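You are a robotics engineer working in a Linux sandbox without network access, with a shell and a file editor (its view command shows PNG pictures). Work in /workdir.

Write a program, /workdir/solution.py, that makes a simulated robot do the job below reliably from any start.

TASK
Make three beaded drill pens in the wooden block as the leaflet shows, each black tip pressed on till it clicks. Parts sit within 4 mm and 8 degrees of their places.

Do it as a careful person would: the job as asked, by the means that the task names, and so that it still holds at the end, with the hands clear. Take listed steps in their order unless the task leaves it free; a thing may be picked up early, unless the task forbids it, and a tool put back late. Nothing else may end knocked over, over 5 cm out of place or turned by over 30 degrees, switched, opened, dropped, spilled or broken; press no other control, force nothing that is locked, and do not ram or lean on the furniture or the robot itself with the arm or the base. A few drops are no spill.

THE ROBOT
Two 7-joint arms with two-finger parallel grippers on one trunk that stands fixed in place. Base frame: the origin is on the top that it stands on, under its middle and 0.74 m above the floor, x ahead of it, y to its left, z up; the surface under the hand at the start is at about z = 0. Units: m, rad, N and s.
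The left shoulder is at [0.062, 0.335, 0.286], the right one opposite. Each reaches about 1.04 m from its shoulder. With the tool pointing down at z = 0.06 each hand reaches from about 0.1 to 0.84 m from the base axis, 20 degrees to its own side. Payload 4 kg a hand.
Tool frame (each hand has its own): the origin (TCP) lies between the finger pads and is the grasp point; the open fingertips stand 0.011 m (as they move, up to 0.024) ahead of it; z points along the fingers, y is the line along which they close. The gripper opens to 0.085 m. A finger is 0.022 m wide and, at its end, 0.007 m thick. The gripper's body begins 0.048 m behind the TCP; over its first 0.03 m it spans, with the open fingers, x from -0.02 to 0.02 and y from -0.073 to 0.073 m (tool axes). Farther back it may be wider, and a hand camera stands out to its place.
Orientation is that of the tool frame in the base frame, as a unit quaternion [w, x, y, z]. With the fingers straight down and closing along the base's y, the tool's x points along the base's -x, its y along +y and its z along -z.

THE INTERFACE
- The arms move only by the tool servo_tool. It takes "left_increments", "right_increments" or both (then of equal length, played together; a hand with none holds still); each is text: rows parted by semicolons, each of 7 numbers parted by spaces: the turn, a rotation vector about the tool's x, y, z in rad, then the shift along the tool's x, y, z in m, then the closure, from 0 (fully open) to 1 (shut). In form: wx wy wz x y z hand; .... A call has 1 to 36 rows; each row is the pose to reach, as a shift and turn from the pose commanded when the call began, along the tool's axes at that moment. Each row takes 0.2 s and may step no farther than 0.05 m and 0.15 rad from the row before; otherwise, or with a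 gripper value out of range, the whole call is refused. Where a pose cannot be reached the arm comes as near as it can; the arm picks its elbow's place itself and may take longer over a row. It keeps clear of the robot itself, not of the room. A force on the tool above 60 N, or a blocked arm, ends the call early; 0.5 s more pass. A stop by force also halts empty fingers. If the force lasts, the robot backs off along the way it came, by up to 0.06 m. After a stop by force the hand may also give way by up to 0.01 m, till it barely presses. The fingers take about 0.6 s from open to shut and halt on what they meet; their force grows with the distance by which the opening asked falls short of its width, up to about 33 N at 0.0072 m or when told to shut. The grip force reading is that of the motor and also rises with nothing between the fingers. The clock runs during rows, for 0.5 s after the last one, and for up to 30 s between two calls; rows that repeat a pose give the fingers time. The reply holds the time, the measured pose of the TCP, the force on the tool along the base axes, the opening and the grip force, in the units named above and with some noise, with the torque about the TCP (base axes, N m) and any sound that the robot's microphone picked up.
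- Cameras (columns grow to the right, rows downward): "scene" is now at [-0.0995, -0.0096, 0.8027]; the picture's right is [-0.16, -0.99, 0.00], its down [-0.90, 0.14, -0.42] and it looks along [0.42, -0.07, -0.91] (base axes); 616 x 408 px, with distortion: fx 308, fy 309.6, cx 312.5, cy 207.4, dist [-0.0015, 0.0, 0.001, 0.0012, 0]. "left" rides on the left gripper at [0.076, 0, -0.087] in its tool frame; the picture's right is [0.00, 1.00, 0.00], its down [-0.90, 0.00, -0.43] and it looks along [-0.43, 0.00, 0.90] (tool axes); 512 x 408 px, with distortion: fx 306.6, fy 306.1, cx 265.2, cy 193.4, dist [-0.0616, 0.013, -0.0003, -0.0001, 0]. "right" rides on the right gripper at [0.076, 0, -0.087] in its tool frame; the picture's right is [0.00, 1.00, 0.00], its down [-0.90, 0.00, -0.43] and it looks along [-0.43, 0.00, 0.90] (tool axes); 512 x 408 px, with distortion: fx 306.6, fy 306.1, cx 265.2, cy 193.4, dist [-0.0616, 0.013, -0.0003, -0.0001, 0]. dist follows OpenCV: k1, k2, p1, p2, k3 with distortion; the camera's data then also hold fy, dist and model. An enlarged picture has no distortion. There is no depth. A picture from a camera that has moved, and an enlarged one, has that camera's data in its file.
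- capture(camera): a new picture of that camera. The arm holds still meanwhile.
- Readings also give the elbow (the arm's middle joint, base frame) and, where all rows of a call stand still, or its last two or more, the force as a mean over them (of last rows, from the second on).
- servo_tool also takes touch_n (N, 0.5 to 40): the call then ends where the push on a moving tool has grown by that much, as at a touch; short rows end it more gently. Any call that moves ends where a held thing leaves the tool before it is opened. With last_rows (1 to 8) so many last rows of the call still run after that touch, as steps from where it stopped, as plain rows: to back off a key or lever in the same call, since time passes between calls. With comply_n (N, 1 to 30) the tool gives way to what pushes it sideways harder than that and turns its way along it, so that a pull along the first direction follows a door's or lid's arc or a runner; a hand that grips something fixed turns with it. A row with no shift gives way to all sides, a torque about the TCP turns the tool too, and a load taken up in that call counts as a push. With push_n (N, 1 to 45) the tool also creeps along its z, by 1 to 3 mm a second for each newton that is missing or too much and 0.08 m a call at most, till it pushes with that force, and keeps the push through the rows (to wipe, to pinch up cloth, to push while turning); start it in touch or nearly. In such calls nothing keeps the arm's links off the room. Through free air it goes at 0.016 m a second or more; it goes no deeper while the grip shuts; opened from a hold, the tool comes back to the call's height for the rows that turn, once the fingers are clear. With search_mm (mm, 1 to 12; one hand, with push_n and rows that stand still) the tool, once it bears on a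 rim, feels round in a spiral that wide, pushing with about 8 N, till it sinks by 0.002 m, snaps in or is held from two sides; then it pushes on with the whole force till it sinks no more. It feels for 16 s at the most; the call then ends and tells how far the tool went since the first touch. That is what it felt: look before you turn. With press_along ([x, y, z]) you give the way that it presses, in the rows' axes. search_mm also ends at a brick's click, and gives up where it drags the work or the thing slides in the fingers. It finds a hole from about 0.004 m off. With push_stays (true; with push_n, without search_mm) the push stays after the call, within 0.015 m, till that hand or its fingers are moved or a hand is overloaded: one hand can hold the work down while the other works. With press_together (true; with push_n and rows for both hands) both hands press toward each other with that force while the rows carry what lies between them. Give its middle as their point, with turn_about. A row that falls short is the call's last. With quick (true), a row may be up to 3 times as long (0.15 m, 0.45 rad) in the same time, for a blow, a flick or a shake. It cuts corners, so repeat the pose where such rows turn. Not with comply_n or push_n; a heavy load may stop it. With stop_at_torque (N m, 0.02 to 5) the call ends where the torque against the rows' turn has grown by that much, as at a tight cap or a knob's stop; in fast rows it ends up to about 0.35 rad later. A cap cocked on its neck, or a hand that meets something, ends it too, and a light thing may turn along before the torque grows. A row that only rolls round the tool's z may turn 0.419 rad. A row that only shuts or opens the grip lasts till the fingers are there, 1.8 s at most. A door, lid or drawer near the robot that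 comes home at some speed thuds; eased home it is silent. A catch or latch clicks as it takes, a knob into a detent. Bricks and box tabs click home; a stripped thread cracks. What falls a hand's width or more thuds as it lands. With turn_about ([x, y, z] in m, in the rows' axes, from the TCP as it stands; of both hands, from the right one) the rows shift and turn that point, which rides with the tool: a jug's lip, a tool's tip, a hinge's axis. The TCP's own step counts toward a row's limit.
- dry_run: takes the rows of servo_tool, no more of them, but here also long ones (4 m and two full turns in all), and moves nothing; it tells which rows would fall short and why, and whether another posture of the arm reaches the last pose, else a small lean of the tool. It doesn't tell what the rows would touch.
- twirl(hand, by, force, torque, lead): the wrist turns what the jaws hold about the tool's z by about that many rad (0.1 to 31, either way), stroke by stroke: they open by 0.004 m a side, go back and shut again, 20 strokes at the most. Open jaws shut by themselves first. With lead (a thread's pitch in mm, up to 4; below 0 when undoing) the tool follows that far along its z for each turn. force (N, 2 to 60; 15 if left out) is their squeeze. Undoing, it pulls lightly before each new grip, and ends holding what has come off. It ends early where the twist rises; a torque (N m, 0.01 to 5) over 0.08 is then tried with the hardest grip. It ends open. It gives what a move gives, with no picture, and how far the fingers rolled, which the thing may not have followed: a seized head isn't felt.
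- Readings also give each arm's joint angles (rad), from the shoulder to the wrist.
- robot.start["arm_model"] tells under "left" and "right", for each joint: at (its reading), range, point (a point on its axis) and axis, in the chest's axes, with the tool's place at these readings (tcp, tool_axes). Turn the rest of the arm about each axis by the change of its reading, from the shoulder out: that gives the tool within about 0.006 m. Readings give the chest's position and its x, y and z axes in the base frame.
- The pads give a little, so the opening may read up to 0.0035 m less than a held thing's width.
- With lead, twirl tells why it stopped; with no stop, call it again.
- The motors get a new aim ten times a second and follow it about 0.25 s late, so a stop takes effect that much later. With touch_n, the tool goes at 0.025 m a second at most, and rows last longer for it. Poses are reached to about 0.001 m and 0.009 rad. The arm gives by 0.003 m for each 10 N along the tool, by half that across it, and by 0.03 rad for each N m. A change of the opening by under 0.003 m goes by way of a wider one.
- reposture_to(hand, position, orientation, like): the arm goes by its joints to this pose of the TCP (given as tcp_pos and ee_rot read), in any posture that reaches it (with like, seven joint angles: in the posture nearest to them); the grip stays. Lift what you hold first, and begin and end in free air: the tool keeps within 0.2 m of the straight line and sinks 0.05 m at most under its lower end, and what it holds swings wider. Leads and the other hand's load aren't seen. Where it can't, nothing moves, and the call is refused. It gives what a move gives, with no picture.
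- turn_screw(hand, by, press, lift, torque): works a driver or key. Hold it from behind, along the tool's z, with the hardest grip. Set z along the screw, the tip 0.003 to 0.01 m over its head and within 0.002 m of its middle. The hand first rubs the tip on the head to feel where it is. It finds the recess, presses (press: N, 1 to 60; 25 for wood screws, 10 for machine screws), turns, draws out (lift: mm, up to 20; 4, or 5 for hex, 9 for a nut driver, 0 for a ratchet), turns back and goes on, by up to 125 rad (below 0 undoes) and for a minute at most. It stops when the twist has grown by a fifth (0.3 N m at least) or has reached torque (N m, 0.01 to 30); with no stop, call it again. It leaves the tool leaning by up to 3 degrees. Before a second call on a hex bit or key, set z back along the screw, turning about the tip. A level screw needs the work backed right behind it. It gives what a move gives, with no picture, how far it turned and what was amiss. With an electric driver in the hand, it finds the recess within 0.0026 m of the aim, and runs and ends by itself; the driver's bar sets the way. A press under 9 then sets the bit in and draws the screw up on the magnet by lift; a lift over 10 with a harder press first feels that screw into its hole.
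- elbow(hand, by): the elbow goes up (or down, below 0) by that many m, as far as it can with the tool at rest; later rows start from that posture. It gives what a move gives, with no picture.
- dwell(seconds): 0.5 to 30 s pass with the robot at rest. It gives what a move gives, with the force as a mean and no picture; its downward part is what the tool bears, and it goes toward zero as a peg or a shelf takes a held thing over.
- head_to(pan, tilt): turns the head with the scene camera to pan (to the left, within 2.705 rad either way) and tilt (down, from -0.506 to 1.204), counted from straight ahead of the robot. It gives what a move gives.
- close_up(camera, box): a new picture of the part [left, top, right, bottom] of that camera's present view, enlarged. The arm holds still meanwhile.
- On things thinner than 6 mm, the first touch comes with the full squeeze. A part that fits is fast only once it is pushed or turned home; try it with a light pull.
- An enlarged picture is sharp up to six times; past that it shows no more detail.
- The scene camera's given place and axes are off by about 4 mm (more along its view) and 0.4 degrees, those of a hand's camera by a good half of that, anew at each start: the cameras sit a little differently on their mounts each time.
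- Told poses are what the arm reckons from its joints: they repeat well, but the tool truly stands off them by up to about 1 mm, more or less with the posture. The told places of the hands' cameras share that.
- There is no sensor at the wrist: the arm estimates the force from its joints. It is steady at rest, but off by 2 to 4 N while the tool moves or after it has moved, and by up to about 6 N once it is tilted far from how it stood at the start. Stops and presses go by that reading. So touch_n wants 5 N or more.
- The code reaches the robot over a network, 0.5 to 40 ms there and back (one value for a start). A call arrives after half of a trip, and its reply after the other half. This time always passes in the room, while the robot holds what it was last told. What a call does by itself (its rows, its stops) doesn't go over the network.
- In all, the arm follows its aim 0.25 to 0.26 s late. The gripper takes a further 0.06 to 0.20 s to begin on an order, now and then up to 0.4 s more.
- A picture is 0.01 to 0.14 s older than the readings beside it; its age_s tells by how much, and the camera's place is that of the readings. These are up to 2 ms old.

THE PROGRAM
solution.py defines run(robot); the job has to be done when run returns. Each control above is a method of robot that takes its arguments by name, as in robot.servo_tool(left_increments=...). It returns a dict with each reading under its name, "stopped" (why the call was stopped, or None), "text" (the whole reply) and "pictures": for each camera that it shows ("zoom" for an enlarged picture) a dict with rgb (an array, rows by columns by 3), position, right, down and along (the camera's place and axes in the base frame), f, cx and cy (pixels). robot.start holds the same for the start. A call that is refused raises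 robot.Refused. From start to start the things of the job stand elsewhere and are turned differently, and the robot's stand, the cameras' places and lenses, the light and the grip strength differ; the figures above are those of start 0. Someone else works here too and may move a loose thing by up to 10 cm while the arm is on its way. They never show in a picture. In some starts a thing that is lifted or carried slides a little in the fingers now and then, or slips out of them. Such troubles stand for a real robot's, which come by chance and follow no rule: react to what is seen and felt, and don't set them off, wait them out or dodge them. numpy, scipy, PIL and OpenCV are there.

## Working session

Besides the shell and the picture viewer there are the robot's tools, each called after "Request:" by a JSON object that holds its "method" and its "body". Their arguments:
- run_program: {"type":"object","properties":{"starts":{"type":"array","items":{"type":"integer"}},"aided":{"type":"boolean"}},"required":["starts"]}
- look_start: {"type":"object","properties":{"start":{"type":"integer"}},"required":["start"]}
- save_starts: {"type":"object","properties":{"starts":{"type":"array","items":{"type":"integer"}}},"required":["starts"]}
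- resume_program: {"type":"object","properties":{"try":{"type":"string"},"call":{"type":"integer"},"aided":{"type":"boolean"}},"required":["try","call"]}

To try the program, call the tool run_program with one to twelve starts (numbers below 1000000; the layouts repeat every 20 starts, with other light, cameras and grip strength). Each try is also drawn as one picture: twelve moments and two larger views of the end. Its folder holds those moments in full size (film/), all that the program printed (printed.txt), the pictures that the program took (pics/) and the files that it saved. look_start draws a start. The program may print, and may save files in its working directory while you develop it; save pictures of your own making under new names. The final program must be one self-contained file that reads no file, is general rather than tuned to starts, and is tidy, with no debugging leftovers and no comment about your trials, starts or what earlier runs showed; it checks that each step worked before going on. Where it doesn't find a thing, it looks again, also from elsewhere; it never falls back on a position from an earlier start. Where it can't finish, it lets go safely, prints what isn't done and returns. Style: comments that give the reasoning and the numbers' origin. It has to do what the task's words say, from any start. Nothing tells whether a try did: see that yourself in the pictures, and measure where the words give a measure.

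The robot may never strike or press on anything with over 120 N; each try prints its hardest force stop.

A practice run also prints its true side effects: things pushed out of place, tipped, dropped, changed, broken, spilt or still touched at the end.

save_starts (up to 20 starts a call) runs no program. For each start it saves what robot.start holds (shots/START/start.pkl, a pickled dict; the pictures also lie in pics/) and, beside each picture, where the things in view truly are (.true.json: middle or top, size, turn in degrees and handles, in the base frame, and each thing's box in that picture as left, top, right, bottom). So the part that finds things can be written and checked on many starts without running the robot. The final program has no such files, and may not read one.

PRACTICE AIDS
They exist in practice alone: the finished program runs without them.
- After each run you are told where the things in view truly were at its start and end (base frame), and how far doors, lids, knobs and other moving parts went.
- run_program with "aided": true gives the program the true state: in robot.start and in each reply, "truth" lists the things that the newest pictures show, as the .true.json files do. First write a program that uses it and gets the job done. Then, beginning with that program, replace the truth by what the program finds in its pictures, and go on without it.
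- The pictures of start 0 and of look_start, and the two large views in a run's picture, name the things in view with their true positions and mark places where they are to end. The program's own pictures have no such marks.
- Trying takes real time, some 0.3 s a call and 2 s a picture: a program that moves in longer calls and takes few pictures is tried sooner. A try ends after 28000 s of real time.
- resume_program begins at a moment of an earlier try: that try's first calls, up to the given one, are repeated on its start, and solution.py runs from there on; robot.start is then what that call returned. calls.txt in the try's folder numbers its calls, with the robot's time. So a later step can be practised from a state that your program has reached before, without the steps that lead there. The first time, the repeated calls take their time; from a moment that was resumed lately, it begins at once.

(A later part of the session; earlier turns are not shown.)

View /tmp/a.png

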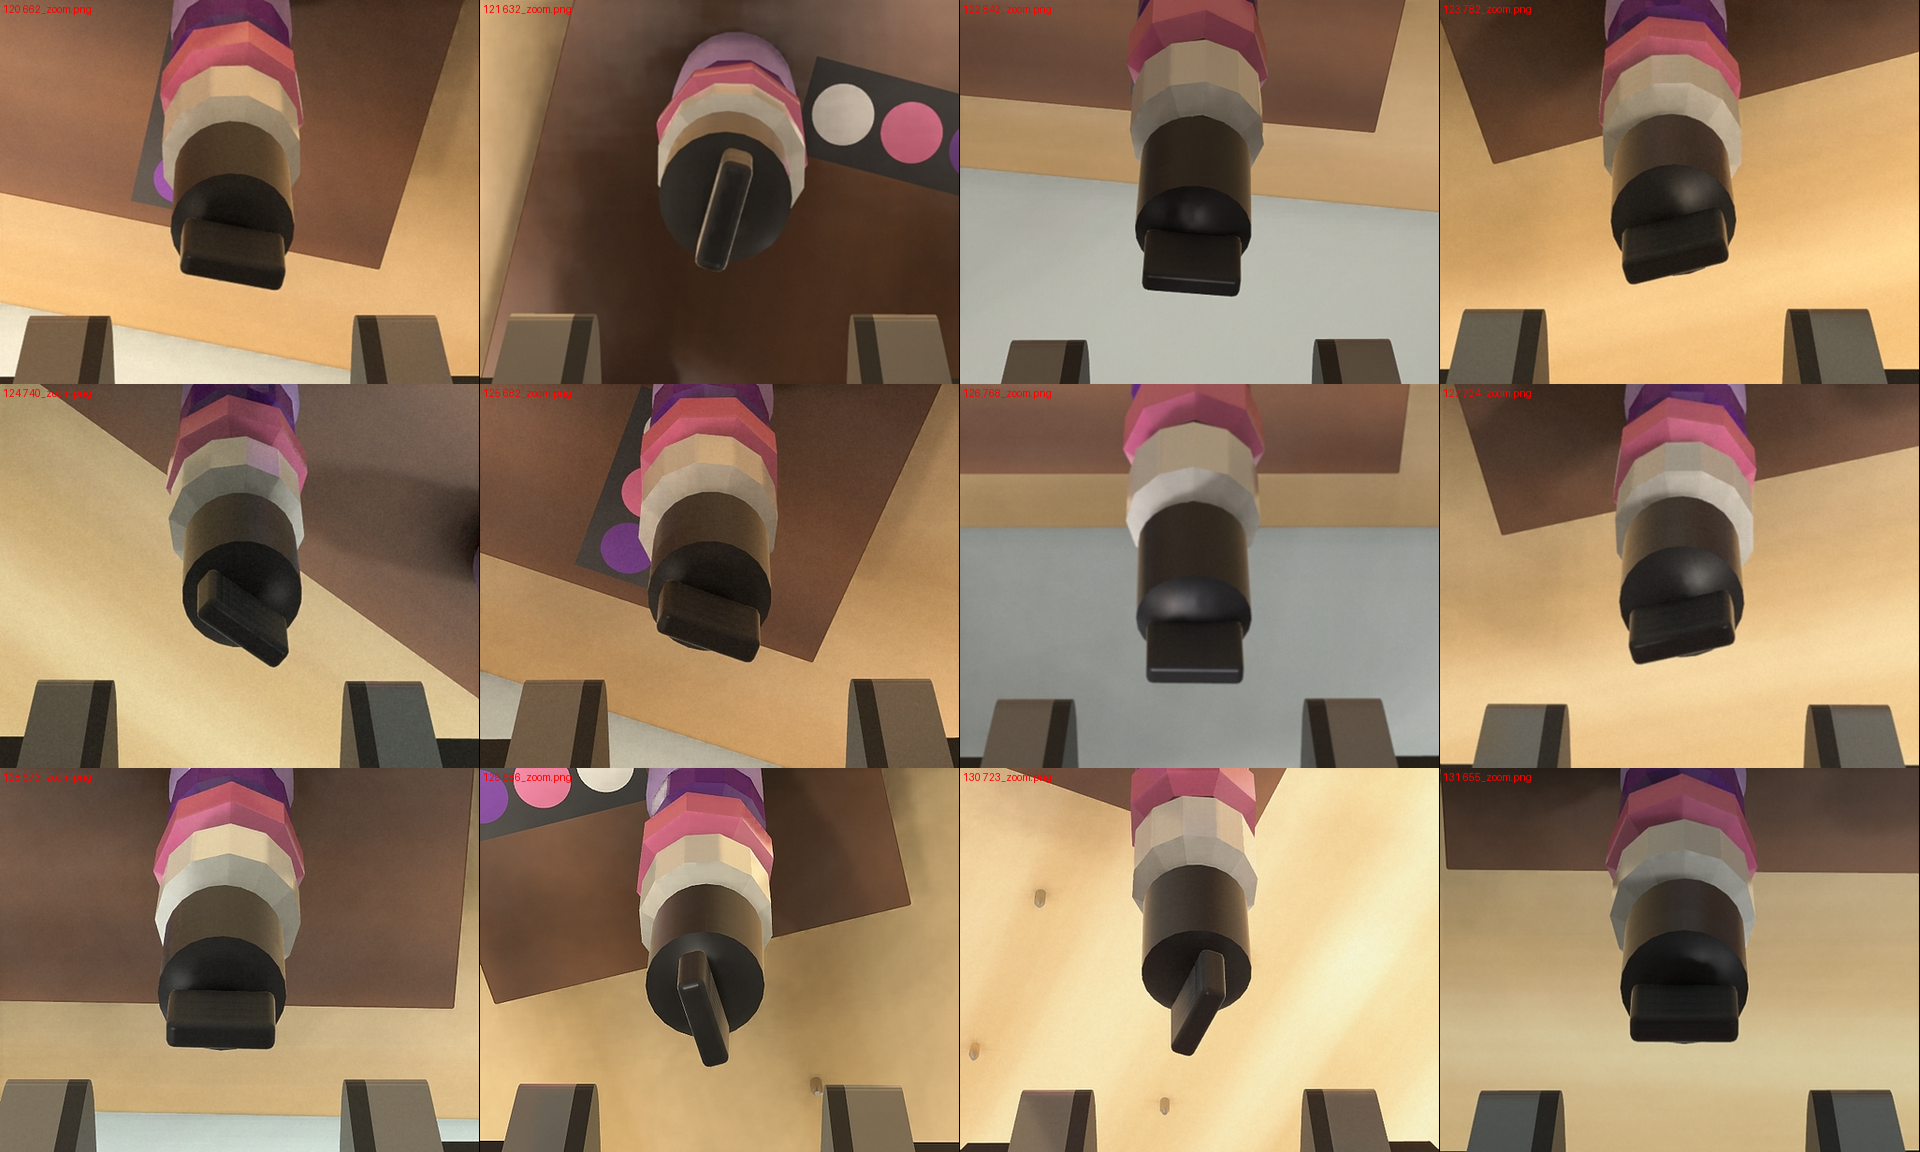

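View /tmp/b.png

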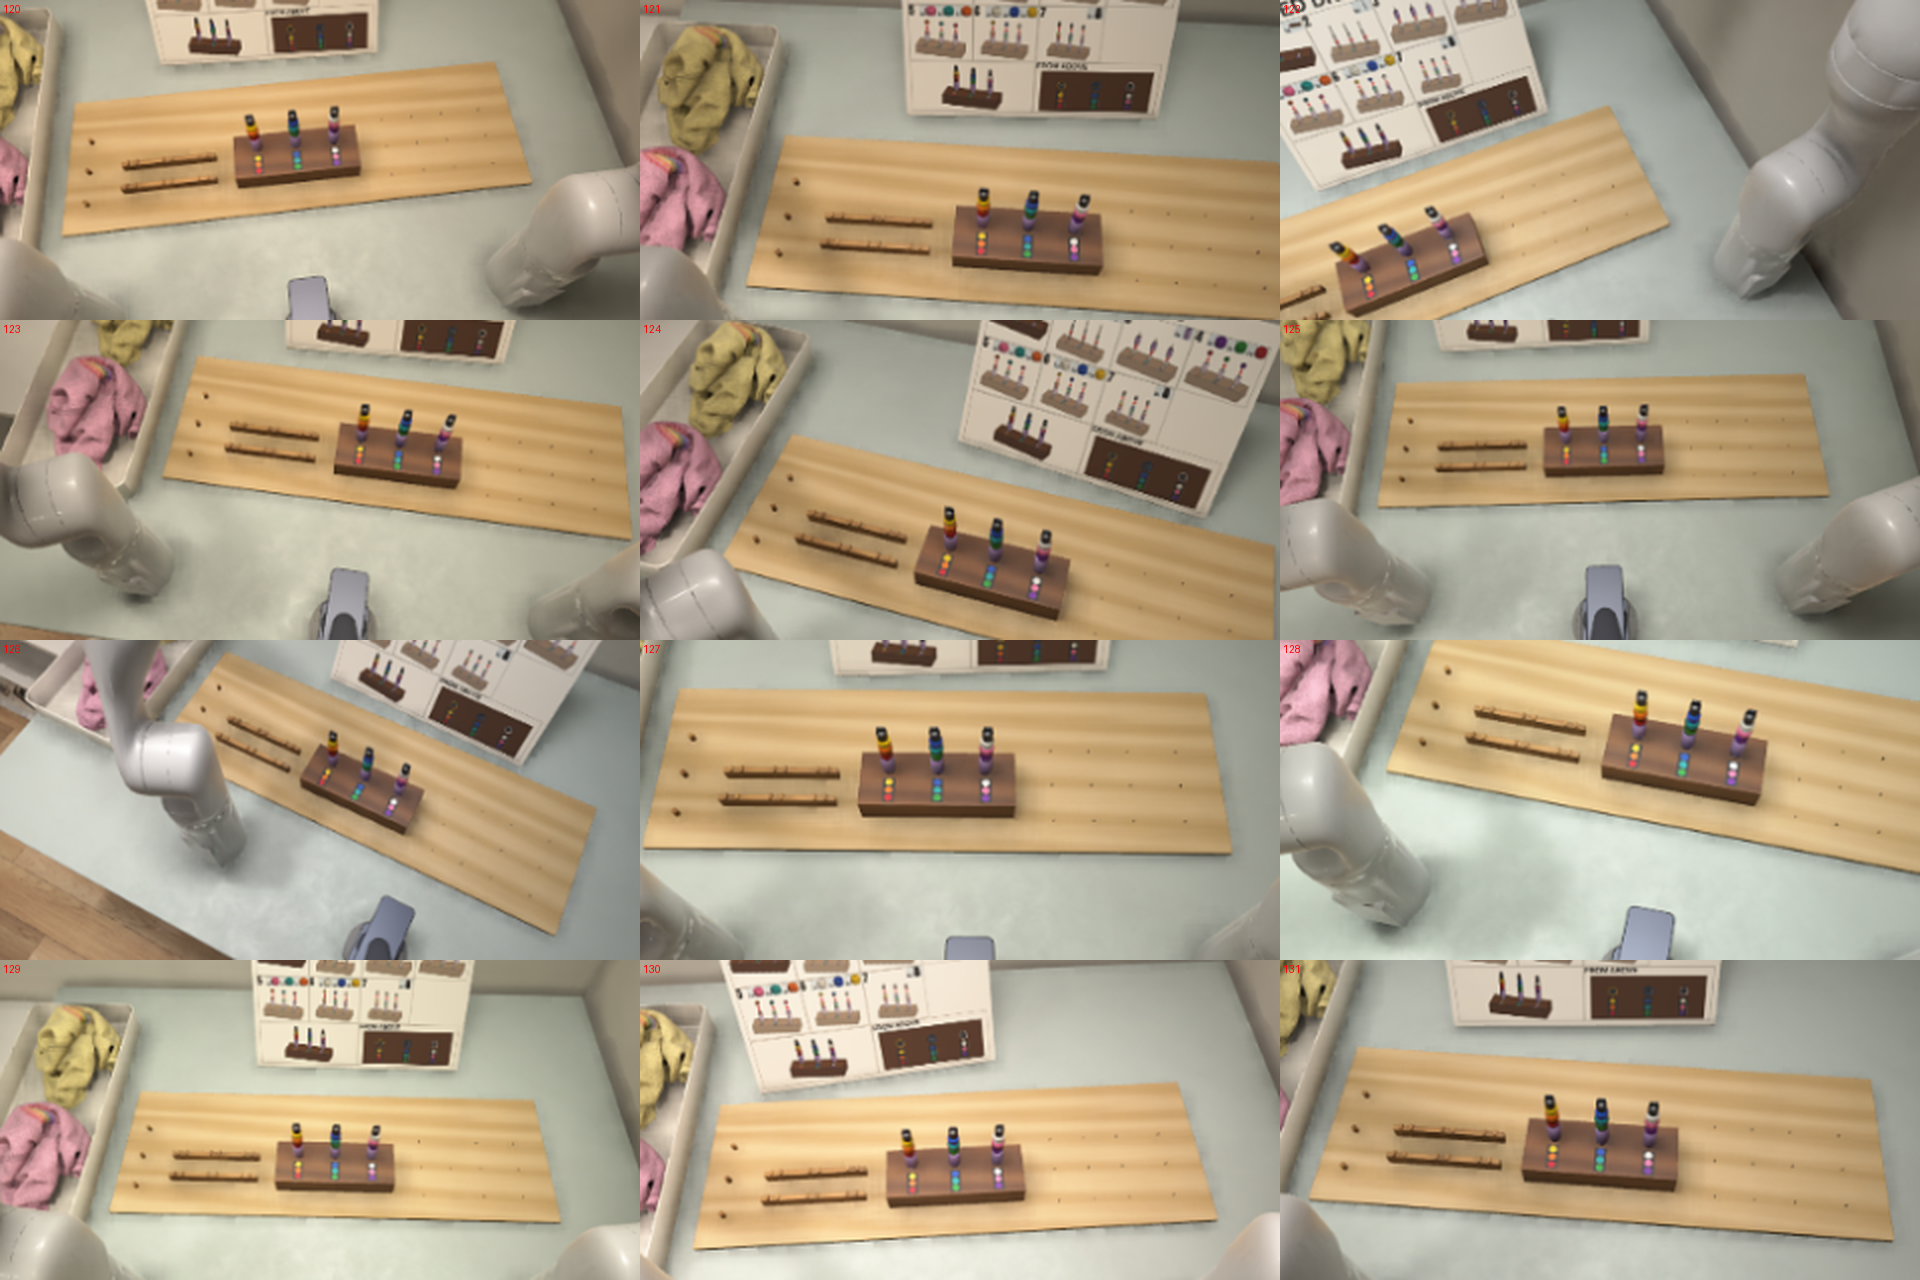

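Request:
{"method": "run_program", "body": {"starts": [132,133,134,135,136,137,138,139,140,141,142,143]}}

```text
start 132: the program ran to its end; ended at 724 s after 612 calls; force stops 0; side effects: none; picture: runs/039_start132/film.png
truly, at the start (base frame, m): silver pen barrel middle [0.287, 0.424, 0.034], turned 90.0 degrees; lilac pen grip middle [0.294, 0.455, 0.026], turned -94.0 degrees; red bead middle [0.127, 0.175, 0.008], turned 116.0 degrees; orange bead middle [0.168, 0.289, 0.007], turned 33.0 degrees; yellow bead middle [0.186, -0.1, 0.008], turned 119.0 degrees; silver pen barrel middle [0.287, 0.364, 0.034], turned 90.0 degrees; lilac pen grip middle [0.402, 0.529, 0.026], turned -11.0 degrees; green bead middle [0.423, 0.084, 0.017], turned 119.0 degrees; teal bead middle [0.2, -0.023, 0.009], turned -97.0 degrees; blue bead middle [0.391, 0.049, 0.017], turned 9.0 degrees; silver pen barrel middle [0.287, 0.304, 0.034], turned 90.0 degrees; lilac pen grip middle [0.459, 0.561, 0.014], turned -17.0 degrees; purple bead middle [0.371, -0.231, 0.017], turned -114.0 degrees; pink bead middle [0.427, -0.081, 0.016], turned -146.0 degrees; white bead middle [0.163, 0.233, 0.008], turned 165.0 degrees; black placer tip middle [0.317, -0.024, 0.021], turned -80.0 degrees
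truly, at the end (base frame, m): silver pen barrel middle [0.315, 0.08, 0.078], turned 50.0 degrees; lilac pen grip middle [0.315, 0.145, 0.069], turned -77.0 degrees; red bead middle [0.315, 0.21, 0.095], turned 116.0 degrees; orange bead middle [0.315, 0.21, 0.109], turned 1.0 degrees; yellow bead middle [0.315, 0.21, 0.123], turned -151.0 degrees; silver pen barrel middle [0.315, 0.145, 0.078], turned 35.0 degrees; lilac pen grip middle [0.315, 0.21, 0.069], turned -53.0 degrees; green bead middle [0.315, 0.145, 0.095], turned 116.0 degrees; teal bead middle [0.316, 0.145, 0.109], turned 135.0 degrees; blue bead middle [0.316, 0.145, 0.123], turned 34.0 degrees; silver pen barrel middle [0.315, 0.21, 0.078], turned 36.0 degrees; lilac pen grip middle [0.316, 0.08, 0.069], turned -174.0 degrees; purple bead middle [0.315, 0.079, 0.095], turned -87.0 degrees; pink bead middle [0.315, 0.08, 0.109], turned -136.0 degrees; white bead middle [0.315, 0.08, 0.123], turned 151.0 degrees; black placer tip middle [0.315, 0.145, 0.143], turned -90.0 degrees

start 133: the program ran to its end; ended at 951 s after 709 calls; force stops 0; side effects: none; picture: runs/039_start133/film.png
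truly, at the start (base frame, m): silver pen barrel middle [0.286, 0.375, 0.034], turned 90.0 degrees; red bead middle [0.485, 0.032, 0.008], turned 23.0 degrees; orange bead middle [0.253, -0.203, 0.016], turned 54.0 degrees; yellow bead middle [0.38, -0.119, 0.017], turned -43.0 degrees; silver pen barrel middle [0.286, 0.315, 0.034], turned 90.0 degrees; lilac pen grip middle [0.421, 0.513, 0.017], turned 121.0 degrees; green bead middle [0.424, -0.293, 0.017], turned 120.0 degrees; teal bead middle [0.447, -0.099, 0.016], turned -79.0 degrees; blue bead middle [0.175, 0.052, 0.008], turned -50.0 degrees; silver pen barrel middle [0.286, 0.255, 0.034], turned 90.0 degrees; lilac pen grip middle [0.236, 0.169, 0.026], turned 160.0 degrees; purple bead middle [0.182, -0.35, 0.008], turned 96.0 degrees; pink bead middle [0.224, 0.128, 0.016], turned -157.0 degrees; white bead middle [0.139, 0.063, 0.008], turned 106.0 degrees; black placer tip middle [0.162, -0.032, 0.012], turned 71.0 degrees; black placer tip middle [0.416, -0.041, 0.021], turned 52.0 degrees
truly, at the end (base frame, m): silver pen barrel middle [0.315, 0.03, 0.078], turned 48.0 degrees; lilac pen grip middle [0.315, 0.029, 0.069], turned -13.0 degrees; red bead middle [0.315, 0.16, 0.095], turned 35.0 degrees; yellow bead middle [0.315, 0.16, 0.123], turned -31.0 degrees; silver pen barrel middle [0.315, 0.095, 0.078], turned 65.0 degrees; lilac pen grip middle [0.315, 0.095, 0.069], turned 126.0 degrees; green bead middle [0.315, 0.094, 0.095], turned -180.0 degrees; teal bead middle [0.315, 0.095, 0.109], turned -90.0 degrees; silver pen barrel middle [0.315, 0.16, 0.078], turned 20.0 degrees; lilac pen grip middle [0.316, 0.16, 0.069], turned 144.0 degrees; purple bead middle [0.315, 0.03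, 0.095], turned 90.0 degrees; pink bead middle [0.315, 0.03, 0.109], turned 180.0 degrees; white bead middle [0.315, 0.03, 0.123], turned 60.0 degrees; black placer tip middle [0.315, 0.095, 0.143], turned 91.0 degrees; black placer tip middle [0.315, 0.16, 0.143], turned 89.0 degrees; black placer tip middle [0.315, 0.03, 0.143], turned -89.0 degrees

start 134: the program ran to its end; ended at 726 s after 618 calls; force stops 0; side effects: none; picture: runs/039_start134/film.png
truly, at the start (base frame, m): silver pen barrel middle [0.287, 0.374, 0.034], turned 90.0 degrees; lilac pen grip middle [0.406, 0.307, 0.026], turned -116.0 degrees; red bead middle [0.461, -0.18, 0.017], turned -145.0 degrees; orange bead middle [0.408, 0.096, 0.016], turned -127.0 degrees; yellow bead middle [0.201, -0.139, 0.008], turned -117.0 degrees; silver pen barrel middle [0.287, 0.314, 0.034], turned 90.0 degrees; lilac pen grip middle [0.351, 0.488, 0.026], turned -56.0 degrees; green bead middle [0.469, -0.016, 0.017], turned 31.0 degrees; teal bead middle [0.235, 0.094, 0.016], turned -118.0 degrees; blue bead middle [0.422, -0.293, 0.017], turned -107.0 degrees; silver pen barrel middle [0.287, 0.254, 0.034], turned 90.0 degrees; lilac pen grip middle [0.369, 0.139, 0.026], turned 144.0 degrees; purple bead middle [0.37, 0.075, 0.017], turned 115.0 degrees; pink bead middle [0.322, -0.378, 0.007], turned -119.0 degrees; white bead middle [0.323, -0.193, 0.017], turned -138.0 degrees; black placer tip middle [0.431, -0.047, 0.021], turned 177.0 degrees
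truly, at the end (base frame, m): silver pen barrel middle [0.315, 0.03, 0.078], turned 52.0 degrees; lilac pen grip middle [0.315, 0.159, 0.069], turned -105.0 degrees; red bead middle [0.315, 0.16, 0.095], turned -65.0 degrees; orange bead middle [0.315, 0.16, 0.109], turned -135.0 degrees; silver pen barrel middle [0.315, 0.095, 0.078], turned 36.0 degrees; lilac pen grip middle [0.315, 0.095, 0.069], turned -142.0 degrees; green bead middle [0.315, 0.094, 0.095], turned 4.0 degrees; teal bead middle [0.315, 0.094, 0.109], turned -135.0 degrees; silver pen barrel middle [0.315, 0.16, 0.078], turned 38.0 degrees; lilac pen grip middle [0.315, 0.03, 0.069], turned 130.0 degrees; purple bead middle [0.315, 0.029, 0.095], turned 121.0 degrees; pink bead middle [0.315, 0.029, 0.109], turned -135.0 degrees; white bead middle [0.315, 0.03, 0.123], turned -86.0 degrees; black placer tip middle [0.315, 0.16, 0.143], turned -90.0 degrees; black placer tip middle [0.315, 0.095, 0.143], turned -89.0 degrees; black placer tip middle [0.315, 0.03, 0.143], turned -90.0 degrees

start 135: the program ran to its end; ended at 921 s after 790 calls; force stops 0; side effects: none; picture: runs/039_start135/film.png
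truly, at the start (base frame, m): silver pen barrel middle [0.236, 0.425, 0.034], turned 90.0 degrees; lilac pen grip middle [0.402, 0.495, 0.026], turned 20.0 degrees; red bead middle [0.211, -0.245, 0.017], turned -142.0 degrees; orange bead middle [0.274, -0.036, 0.016], turned -43.0 degrees; yellow bead middle [0.327, 0.181, 0.017], turned 136.0 degrees; silver pen barrel middle [0.236, 0.365, 0.034], turned 90.0 degrees; green bead middle [0.183, 0.087, 0.017], turned 7.0 degrees; teal bead middle [0.378, -0.303, 0.007], turned -51.0 degrees; blue bead middle [0.32, -0.174, 0.017], turned 36.0 degrees; silver pen barrel middle [0.236, 0.305, 0.034], turned 90.0 degrees; lilac pen grip middle [0.419, 0.29, 0.026], turned 73.0 degrees; purple bead middle [0.331, -0.307, 0.008], turned 99.0 degrees; pink bead middle [0.13, 0.268, 0.007], turned -179.0 degrees; white bead middle [0.351, 0.047, 0.017], turned -139.0 degrees; black placer tip middle [0.188, -0.088, 0.021], turned -101.0 degrees; black placer tip middle [0.396, -0.09, 0.021], turned 106.0 degrees
truly, at the end (base frame, m): silver pen barrel middle [0.265, 0.08, 0.078], turned 54.0 degrees; lilac pen grip middle [0.265, 0.145, 0.069], turned 9.0 degrees; red bead middle [0.265, 0.21, 0.095], turned -59.0 degrees; orange bead middle [0.265, 0.21, 0.109], turned -45.0 degrees; yellow bead middle [0.265, 0.21, 0.123], turned 150.0 degrees; silver pen barrel middle [0.265, 0.145, 0.078], turned 49.0 degrees; lilac pen grip middle [0.265, 0.08, 0.069], turned 35.0 degrees; green bead middle [0.265, 0.145, 0.095], turned 2.0 degrees; teal bead middle [0.265, 0.145, 0.109], turned -46.0 degrees; blue bead middle [0.265, 0.145, 0.123], turned 90.0 degrees; silver pen barrel middle [0.265, 0.21, 0.078], turned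 53.0 degrees; lilac pen grip middle [0.265, 0.21, 0.069], turned 59.0 degrees; purple bead middle [0.265, 0.08, 0.095], turned 88.0 degrees; pink bead middle [0.265, 0.08, 0.109], turned 179.0 degrees; white bead middle [0.265, 0.08, 0.123], turned -154.0 degrees; black placer tip middle [0.265, 0.21, 0.143], turned -90.0 degrees

start 136: the program ran to its end; ended at 780 s after 670 calls; force stops 0; side effects: none; picture: runs/039_start136/film.png
truly, at the start (base frame, m): silver pen barrel middle [0.286, 0.275, 0.034], turned 90.0 degrees; lilac pen grip middle [0.396, 0.307, 0.026], turned 0.0 degrees; red bead middle [0.233, -0.098, 0.017], turned 120.0 degrees; orange bead middle [0.267, -0.364, 0.016], turned -90.0 degrees; yellow bead middle [0.435, -0.046, 0.017], turned 140.0 degrees; silver pen barrel middle [0.286, 0.215, 0.034], turned 90.0 degrees; lilac pen grip middle [0.072, 0.198, 0.017], turned -75.0 degrees; green bead middle [0.306, -0.416, 0.008], turned 112.0 degrees; teal bead middle [0.459, -0.18, 0.016], turned -60.0 degrees; silver pen barrel middle [0.286, 0.155, 0.034], turned 90.0 degrees; lilac pen grip middle [0.217, 0.077, 0.026], turned -15.0 degrees; purple bead middle [0.404, -0.084, 0.017], turned -24.0 degrees; pink bead middle [0.424, 0.068, 0.016], turned -26.0 degrees; white bead middle [0.207, -0.27, 0.008], turned 67.0 degrees; black placer tip middle [0.406, -0.354, 0.021], turned -66.0 degrees; black placer tip middle [0.396, -0.239, 0.021], turned 158.0 degrees
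truly, at the end (base frame, m): silver pen barrel middle [0.315, -0.07, 0.078], turned 37.0 degrees; lilac pen grip middle [0.315, 0.06, 0.069], turned -45.0 degrees; red bead middle [0.315, 0.06, 0.095], turned 125.0 degrees; yellow bead middle [0.315, 0.06, 0.123], turned 146.0 degrees; silver pen barrel middle [0.315, -0.005, 0.078], turned 22.0 degrees; lilac pen grip middle [0.315, -0.07, 0.069], turned -149.0 degrees; green bead middle [0.315, -0.004, 0.095], turned 90.0 degrees; teal bead middle [0.315, -0.005, 0.109], turned -90.0 degrees; blue bead middle [0.315, -0.005, 0.123], turned 0.0 degrees; silver pen barrel middle [0.315, 0.06, 0.078], turned 35.0 degrees; lilac pen grip middle [0.315, -0.004, 0.069], turned -19.0 degrees; purple bead middle [0.315, -0.071, 0.095], turned -1.0 degrees; pink bead middle [0.315, -0.07, 0.109], turned -45.0 degrees; white bead middle [0.315, -0.07, 0.123], turned 89.0 degrees; black placer tip middle [0.315, 0.06, 0.143], turned -91.0 degrees; black placer tip middle [0.315, -0.005, 0.142], turned -90.0 degrees

start 137: the program ran to its end; ended at 761 s after 625 calls; force stops 0; side effects: none; picture: runs/039_start137/film.png
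truly, at the start (base frame, m): silver pen barrel middle [0.287, 0.274, 0.034], turned 90.0 degrees; lilac pen grip middle [0.397, 0.412, 0.014], turned -14.0 degrees; red bead middle [0.445, -0.271, 0.017], turned -45.0 degrees; orange bead middle [0.201, 0.058, 0.007], turned -3.0 degrees; yellow bead middle [0.36, -0.475, 0.008], turned 172.0 degrees; silver pen barrel middle [0.287, 0.214, 0.034], turned 90.0 degrees; lilac pen grip middle [0.069, 0.232, 0.017], turned -157.0 degrees; green bead middle [0.432, -0.351, 0.017], turned 2.0 degrees; teal bead middle [0.165, -0.301, 0.007], turned 66.0 degrees; blue bead middle [0.359, -0.433, 0.008], turned 5.0 degrees; silver pen barrel middle [0.287, 0.154, 0.034], turned 90.0 degrees; lilac pen grip middle [0.241, 0.326, 0.026], turned 125.0 degrees; purple bead middle [0.398, -0.216, 0.017], turned -43.0 degrees; pink bead middle [0.29, -0.42, 0.007], turned 0.0 degrees; white bead middle [0.34, -0.377, 0.017], turned 93.0 degrees; black placer tip middle [0.134, -0.238, 0.012], turned 101.0 degrees
truly, at the end (base frame, m): silver pen barrel middle [0.315, -0.07, 0.078], turned 24.0 degrees; lilac pen grip middle [0.314, -0.07, 0.069], turned -91.0 degrees; red bead middle [0.315, 0.061, 0.095], turned -29.0 degrees; orange bead middle [0.315, 0.061, 0.109], turned 0.0 degrees; yellow bead middle [0.315, 0.061, 0.123], turned 152.0 degrees; silver pen barrel middle [0.315, -0.005, 0.078], turned 20.0 degrees; lilac pen grip middle [0.315, -0.005, 0.069], turned -167.0 degrees; green bead middle [0.315, -0.005, 0.095], turned 61.0 degrees; teal bead middle [0.315, -0.005, 0.109], turned 47.0 degrees; blue bead middle [0.315, -0.005, 0.123], turned 2.0 degrees; silver pen barrel middle [0.315, 0.061, 0.078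], turned 37.0 degrees; lilac pen grip middle [0.315, 0.061, 0.069], turned 43.0 degrees; purple bead middle [0.315, -0.07, 0.095], turned -3.0 degrees; pink bead middle [0.315, -0.07, 0.109], turned -46.0 degrees; white bead middle [0.315, -0.07, 0.123], turned 89.0 degrees; black placer tip middle [0.315, -0.07, 0.142], turned 89.0 degrees

start 138: the program ran to its end; ended at 901 s after 729 calls; force stops 0; side effects: none; picture: runs/039_start138/film.png
truly, at the start (base frame, m): silver pen barrel middle [0.237, 0.374, 0.034], turned 90.0 degrees; lilac pen grip middle [0.329, 0.411, 0.026], turned -50.0 degrees; red bead middle [0.348, -0.281, 0.017], turned -22.0 degrees; orange bead middle [0.301, -0.138, 0.016], turned -42.0 degrees; yellow bead middle [0.252, -0.199, 0.017], turned 90.0 degrees; silver pen barrel middle [0.237, 0.314, 0.034], turned 90.0 degrees; lilac pen grip middle [0.152, 0.232, 0.017], turned 168.0 degrees; green bead middle [0.386, -0.148, 0.017], turned -118.0 degrees; teal bead middle [0.123, -0.056, 0.007], turned -128.0 degrees; blue bead middle [0.177, -0.319, 0.008], turned 87.0 degrees; silver pen barrel middle [0.237, 0.254, 0.034], turned 90.0 degrees; lilac pen grip middle [0.346, 0.349, 0.026], turned -167.0 degrees; purple bead middle [0.363, -0.026, 0.017], turned -178.0 degrees; pink bead middle [0.15, 0.139, 0.007], turned -119.0 degrees; white bead middle [0.245, -0.339, 0.008], turned 106.0 degrees; black placer tip middle [0.375, -0.379, 0.012], turned 176.0 degrees
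truly, at the end (base frame, m): silver pen barrel middle [0.263, 0.031, 0.078], turned 59.0 degrees; lilac pen grip middle [0.263, 0.096, 0.069], turned 1.0 degrees; orange bead middle [0.263, 0.16, 0.109], turned -45.0 degrees; yellow bead middle [0.263, 0.16, 0.123], turned 120.0 degrees; silver pen barrel middle [0.263, 0.096, 0.078], turned 38.0 degrees; lilac pen grip middle [0.263, 0.031, 0.069], turned 173.0 degrees; green bead middle [0.263, 0.096, 0.095], turned -88.0 degrees; teal bead middle [0.263, 0.096, 0.109], turned -90.0 degrees; blue bead middle [0.263, 0.096, 0.123], turned 61.0 degrees; silver pen barrel middle [0.263, 0.16, 0.078], turned 59.0 degrees; lilac pen grip middle [0.263, 0.16, 0.069], turned -127.0 degrees; purple bead middle [0.264, 0.03, 0.095], turned -151.0 degrees; pink bead middle [0.263, 0.031, 0.109], turned -135.0 degrees; white bead middle [0.263, 0.03, 0.123], turned 59.0 degrees; black placer tip middle [0.263, 0.095, 0.143], turned -90.0 degrees; black placer tip middle [0.262, 0.16, 0.143], turned -90.0 degrees
Pen 3, black tip: the right arm didn't arrive: stopped in row 5 (right hand): the held thing left the tool; the commanded pose is now the measured one.

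start 139: the program ran to its end; ended at 8 s after 6 calls; force stops 0; side effects: none; picture: runs/039_start139/film.png
truly, at the start (base frame, m): silver pen barrel middle [0.286, 0.375, 0.034], turned 90.0 degrees; lilac pen grip middle [0.147, 0.138, 0.017], turned -68.0 degrees; red bead middle [0.516, 0.087, 0.009], turned -114.0 degrees; orange bead middle [0.159, -0.214, 0.007], turned -130.0 degrees; yellow bead middle [0.388, 0.18, 0.017], turned 166.0 degrees; silver pen barrel middle [0.286, 0.315, 0.034], turned 90.0 degrees; lilac pen grip middle [0.375, 0.305, 0.026], turned 92.0 degrees; green bead middle [0.332, -0.14, 0.017], turned -151.0 degrees; teal bead middle [0.189, 0.194, 0.007], turned -108.0 degrees; blue bead middle [0.2, 0.013, 0.008], turned 172.0 degrees; silver pen barrel middle [0.286, 0.255, 0.034], turned 90.0 degrees; lilac pen grip middle [0.202, 0.463, 0.017], turned -28.0 degrees; purple bead middle [0.233, -0.334, 0.008], turned -158.0 degrees; pink bead middle [0.167, 0.231, 0.007], turned -169.0 degrees; white bead middle [0.422, -0.264, 0.017], turned 14.0 degrees; black placer tip middle [0.155, -0.257, 0.012], turned 38.0 degrees
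truly, at the end (base frame, m): silver pen barrel middle [0.286, 0.375, 0.034], turned 90.0 degrees; lilac pen grip middle [0.147, 0.138, 0.017], turned -68.0 degrees; red bead middle [0.516, 0.087, 0.009], turned -114.0 degrees; orange bead middle [0.159, -0.214, 0.007], turned -130.0 degrees; yellow bead middle [0.388, 0.18, 0.017], turned 166.0 degrees; silver pen barrel middle [0.286, 0.315, 0.034], turned 90.0 degrees; lilac pen grip middle [0.375, 0.305, 0.026], turned 92.0 degrees; green bead middle [0.332, -0.14, 0.017], turned -151.0 degrees; teal bead middle [0.189, 0.194, 0.007], turned -108.0 degrees; blue bead middle [0.2, 0.013, 0.008], turned 172.0 degrees; silver pen barrel middle [0.286, 0.255, 0.034], turned 90.0 degrees; lilac pen grip middle [0.202, 0.463, 0.017], turned -28.0 degrees; purple bead middle [0.233, -0.334, 0.008], turned -158.0 degrees; pink bead middle [0.167, 0.231, 0.007], turned -169.0 degrees; white bead middle [0.422, -0.264, 0.017], turned 14.0 degrees; black placer tip middle [0.155, -0.257, 0.012], turned 38.0 degrees
Stopped: the block and the leaflet aren't to be seen.
Not done: pen 1 from the left lacks its silver barrel, lilac grip, red bead, orange bead, yellow bead, black tip
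Not done: pen 2 from the left lacks its silver barrel, lilac grip, green bead, teal bead, blue bead, black tip
Not done: pen 3 from the left lacks its silver barrel, lilac grip, purple bead, pink bead, white bead, black tip

start 140: the program ran to its end; ended at 789 s after 643 calls; force stops 0; side effects: none; picture: runs/039_start140/film.png
truly, at the start (base frame, m): silver pen barrel middle [0.287, 0.274, 0.034], turned 90.0 degrees; lilac pen grip middle [0.086, 0.166, 0.017], turned -54.0 degrees; red bead middle [0.453, -0.026, 0.017], turned -158.0 degrees; orange bead middle [0.401, -0.334, 0.016], turned 102.0 degrees; yellow bead middle [0.188, 0.011, 0.008], turned -10.0 degrees; silver pen barrel middle [0.287, 0.214, 0.034], turned 90.0 degrees; lilac pen grip middle [0.404, 0.202, 0.026], turned 116.0 degrees; green bead middle [0.374, -0.118, 0.017], turned -36.0 degrees; teal bead middle [0.234, -0.224, 0.016], turned 14.0 degrees; blue bead middle [0.452, -0.1, 0.017], turned -24.0 degrees; silver pen barrel middle [0.287, 0.154, 0.034], turned 90.0 degrees; lilac pen grip middle [0.421, 0.355, 0.026], turned 168.0 degrees; purple bead middle [0.143, -0.265, 0.008], turned -125.0 degrees; pink bead middle [0.402, 0.042, 0.016], turned -179.0 degrees; white bead middle [0.424, 0.076, 0.017], turned 164.0 degrees; black placer tip middle [0.379, -0.253, 0.021], turned -96.0 degrees
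truly, at the end (base frame, m): silver pen barrel middle [0.315, -0.07, 0.078], turned 43.0 degrees; lilac pen grip middle [0.315, -0.069, 0.069], turned -123.0 degrees; silver pen barrel middle [0.315, -0.005, 0.078], turned 37.0 degrees; lilac pen grip middle [0.315, -0.005, 0.069], turned 58.0 degrees; green bead middle [0.315, -0.005, 0.095], turned -33.0 degrees; blue bead middle [0.316, -0.005, 0.123], turned 1.0 degrees; lilac pen grip middle [0.315, 0.059, 0.069], turned 163.0 degrees; purple bead middle [0.315, -0.069, 0.095], turned -124.0 degrees; pink bead middle [0.315, -0.069, 0.109], turned 180.0 degrees; white bead middle [0.315, -0.07, 0.123], turned 151.0 degrees; black placer tip middle [0.315, 0.06, 0.142], turned -90.0 degrees; black placer tip middle [0.315, -0.07, 0.142], turned -90.0 degrees; black placer tip middle [0.315, -0.005, 0.142], turned -90.0 degrees; pink t-shirt middle [0.314, 0.535, 0.036], its own corners (two of the hem, then the upper outer ends) [[0.307, 0.599, 0.005], [0.294, 0.567, 0.006], [0.333, 0.457, 0.005], [0.282, 0.613, 0.006]], the middle of its top edge [0.346, 0.594, 0.037], 20% lying open; white washing basket middle [0.415, 0.54, 0.03], turned -90.0 degrees; yellow t-shirt middle [0.558, 0.535, 0.036], its own corners (two of the hem, then the upper outer ends) [[0.551, 0.599, 0.005], [0.538, 0.567, 0.006], [0.577, 0.457, 0.005], [0.526, 0.613, 0.006]], the middle of its top edge [0.59, 0.594, 0.037], 20% lying open

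start 141: the program ran to its end; ended at 821 s after 707 calls; force stops 0; side effects: none; picture: runs/039_start141/film.png
truly, at the start (base frame, m): silver pen barrel middle [0.236, 0.225, 0.034], turned 90.0 degrees; lilac pen grip middle [0.324, 0.09, 0.026], turned 145.0 degrees; red bead middle [0.138, -0.203, 0.008], turned 95.0 degrees; orange bead middle [0.408, -0.122, 0.016], turned -56.0 degrees; yellow bead middle [0.348, -0.179, 0.017], turned -35.0 degrees; silver pen barrel middle [0.236, 0.165, 0.034], turned 90.0 degrees; lilac pen grip middle [0.396, 0.184, 0.026], turned -58.0 degrees; green bead middle [0.18, -0.013, 0.017], turned 8.0 degrees; teal bead middle [0.355, -0.005, 0.016], turned 23.0 degrees; blue bead middle [0.383, -0.339, 0.017], turned -7.0 degrees; silver pen barrel middle [0.236, 0.105, 0.034], turned 90.0 degrees; lilac pen grip middle [0.371, 0.363, 0.017], turned 164.0 degrees; purple bead middle [0.414, -0.216, 0.017], turned 63.0 degrees; pink bead middle [0.135, -0.245, 0.007], turned -2.0 degrees; white bead middle [0.183, -0.314, 0.017], turned 98.0 degrees; black placer tip middle [0.387, -0.374, 0.021], turned -70.0 degrees
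truly, at the end (base frame, m): silver pen barrel middle [0.265, -0.12, 0.078], turned 38.0 degrees; lilac pen grip middle [0.266, 0.01, 0.069], turned 159.0 degrees; red bead middle [0.265, 0.011, 0.095], turned 122.0 degrees; orange bead middle [0.265, 0.011, 0.109], turned -90.0 degrees; yellow bead middle [0.266, 0.01, 0.123], turned -60.0 degrees; silver pen barrel middle [0.265, -0.055, 0.078], turned 39.0 degrees; lilac pen grip middle [0.265, -0.055, 0.069], turned -119.0 degrees; green bead middle [0.265, -0.056, 0.095], turned 31.0 degrees; teal bead middle [0.265, -0.055, 0.109], turned 0.0 degrees; blue bead middle [0.266, -0.055, 0.123], turned 29.0 degrees; silver pen barrel middle [0.265, 0.01, 0.078], turned 25.0 degrees; lilac pen grip middle [0.265, -0.12, 0.069], turned -83.0 degrees; purple bead middle [0.266, -0.12, 0.095], turned 30.0 degrees; pink bead middle [0.265, -0.12, 0.109], turned -1.0 degrees; white bead middle [0.265, -0.12, 0.123], turned 28.0 degrees; black placer tip middle [0.265, 0.01, 0.142], turned -89.0 degrees
Pen 3, white bead: the left arm didn't arrive: stopped in row 6 (left hand): the held thing left the tool; the commanded pose is now the measured one.
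Pen 1, black tip: the left arm didn't arrive: stopped in row 1 (left hand): the held thing left the tool; the commanded pose is now the measured one.

start 142: the program ran to its end; ended at 945 s after 784 calls; force stops 0; side effects: none; picture: runs/039_start142/film.png
truly, at the start (base frame, m): silver pen barrel middle [0.236, 0.424, 0.034], turned 90.0 degrees; lilac pen grip middle [0.387, 0.416, 0.026], turned -131.0 degrees; red bead middle [0.383, 0.078, 0.017], turned -165.0 degrees; orange bead middle [0.33, 0.043, 0.016], turned -107.0 degrees; yellow bead middle [0.227, -0.105, 0.017], turned -46.0 degrees; silver pen barrel middle [0.237, 0.364, 0.034], turned 90.0 degrees; lilac pen grip middle [0.368, 0.296, 0.026], turned -59.0 degrees; green bead middle [0.402, 0.027, 0.017], turned 16.0 degrees; teal bead middle [0.409, -0.215, 0.016], turned 97.0 degrees; blue bead middle [0.14, -0.118, 0.008], turned -138.0 degrees; silver pen barrel middle [0.237, 0.304, 0.034], turned 90.0 degrees; lilac pen grip middle [0.328, 0.403, 0.026], turned -90.0 degrees; purple bead middle [0.371, 0.191, 0.017], turned 49.0 degrees; pink bead middle [0.127, 0.271, 0.007], turned 111.0 degrees; white bead middle [0.15, 0.057, 0.008], turned 45.0 degrees; black placer tip middle [0.175, -0.27, 0.012], turned -36.0 degrees
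truly, at the end (base frame, m): silver pen barrel middle [0.267, 0.082, 0.078], turned 69.0 degrees; lilac pen grip middle [0.267, 0.147, 0.069], turned 142.0 degrees; red bead middle [0.266, 0.212, 0.095], turned -151.0 degrees; orange bead middle [0.266, 0.212, 0.109], turned -90.0 degrees; yellow bead middle [0.266, 0.212, 0.123], turned -30.0 degrees; silver pen barrel middle [0.267, 0.147, 0.078], turned 53.0 degrees; lilac pen grip middle [0.267, 0.082, 0.069], turned 3.0 degrees; green bead middle [0.267, 0.147, 0.095], turned 29.0 degrees; blue bead middle [0.267, 0.147, 0.123], turned -84.0 degrees; silver pen barrel middle [0.266, 0.212, 0.078], turned 53.0 degrees; lilac pen grip middle [0.267, 0.212, 0.069], turned -58.0 degrees; purple bead middle [0.267, 0.083, 0.095], turned 31.0 degrees; pink bead middle [0.267, 0.083, 0.109], turned 91.0 degrees; white bead middle [0.267, 0.083, 0.123], turned 31.0 degrees; black placer tip middle [0.266, 0.147, 0.143], turned -90.0 degrees; black placer tip middle [0.266, 0.212, 0.143], turned -90.0 degrees
Pen 2, black tip: lifting the black tip: stopped in row 19 (right hand): the arm was blocked (upper arm on something outside); the commanded pose is now the measured one.
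Then the right arm didn't arrive: stopped in row 2 (right hand): the arm was blocked; the commanded pose is now the measured one.
Then the right arm didn't arrive: stopped in row 2 (right hand): the arm was blocked (upper arm on something outside); the commanded pose is now the measured one.
Pen 2, black tip: the right arm didn't arrive: stopped in row 3 (right hand): the arm was blocked; the commanded pose is now the measured one.
Pen 2, black tip: the right arm didn't arrive: stopped in row 2 (right hand): the arm was blocked; the commanded pose is now the measured one.

start 143: the program ran to its end; ended at 967 s after 774 calls; force stops 0; side effects: none; picture: runs/039_start143/film.png
truly, at the start (base frame, m): silver pen barrel middle [0.286, 0.225, 0.034], turned 90.0 degrees; lilac pen grip middle [0.468, 0.362, 0.014], turned 131.0 degrees; red bead middle [0.467, -0.152, 0.017], turned 113.0 degrees; orange bead middle [0.46, 0.094, 0.016], turned -20.0 degrees; yellow bead middle [0.441, -0.087, 0.017], turned -157.0 degrees; silver pen barrel middle [0.286, 0.165, 0.034], turned 90.0 degrees; lilac pen grip middle [0.421, 0.054, 0.026], turned 133.0 degrees; green bead middle [0.234, -0.335, 0.017], turned 48.0 degrees; teal bead middle [0.186, -0.27, 0.007], turned -133.0 degrees; blue bead middle [0.474, -0.046, 0.017], turned 45.0 degrees; silver pen barrel middle [0.286, 0.105, 0.034], turned 90.0 degrees; lilac pen grip middle [0.463, 0.233, 0.026], turned 49.0 degrees; purple bead middle [0.203, -0.136, 0.008], turned 94.0 degrees; pink bead middle [0.354, -0.35, 0.016], turned 148.0 degrees; white bead middle [0.205, -0.201, 0.008], turned 62.0 degrees; black placer tip middle [0.437, -0.421, 0.021], turned 94.0 degrees
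truly, at the end (base frame, m): silver pen barrel middle [0.315, -0.12, 0.078], turned 20.0 degrees; lilac pen grip middle [0.315, -0.12, 0.069], turned 37.0 degrees; red bead middle [0.316, 0.01, 0.095], turned 93.0 degrees; orange bead middle [0.316, 0.01, 0.109], turned -45.0 degrees; yellow bead middle [0.316, 0.01, 0.123], turned -150.0 degrees; silver pen barrel middle [0.315, -0.055, 0.078], turned 39.0 degrees; lilac pen grip middle [0.316, 0.01, 0.069], turned 150.0 degrees; blue bead middle [0.315, -0.054, 0.123], turned 31.0 degrees; silver pen barrel middle [0.315, 0.01, 0.078], turned 25.0 degrees; lilac pen grip middle [0.315, -0.054, 0.069], turned -26.0 degrees; purple bead middle [0.314, -0.12, 0.095], turned -61.0 degrees; pink bead middle [0.315, -0.12, 0.109], turned 136.0 degrees; white bead middle [0.315, -0.12, 0.123], turned 90.0 degrees; black placer tip middle [0.315, -0.055, 0.143], turned 90.0 degrees; black placer tip middle [0.315, 0.01, 0.143], turned -89.0 degrees; black placer tip middle [0.315, -0.12, 0.143], turned 90.0 degrees
Pen 1, orange bead: the fingers shut on 9 mm, not on the part.
```

```bash
cd /workdir; cat runs/039_start139/calls.txt; ls runs/039_start139/pics; wc -l dev/p[0-8]*.py
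```

```text
1 2.7 s head_to
2 2.7 s capture
3 5.3 s head_to
4 5.3 s capture
5 8.3 s head_to
6 8.3 s capture
000_left.json
000_left.png
000_right.json
000_right.png
000_scene.json
000_scene.png
002_scene.json
002_scene.png
004_scene.json
004_scene.png
006_scene.json
006_scene.png
    10 dev/p0_head.py
    71 dev/p1_geom.py
   178 dev/p2_arm.py
   224 dev/p3_view.py
   200 dev/p4_kit.py
    35 dev/p4b_fingers.py
   275 dev/p5_motion.py
   347 dev/p6_plan.py
   259 dev/p7_find.py
   619 dev/p8_job.py
  2218 total
```

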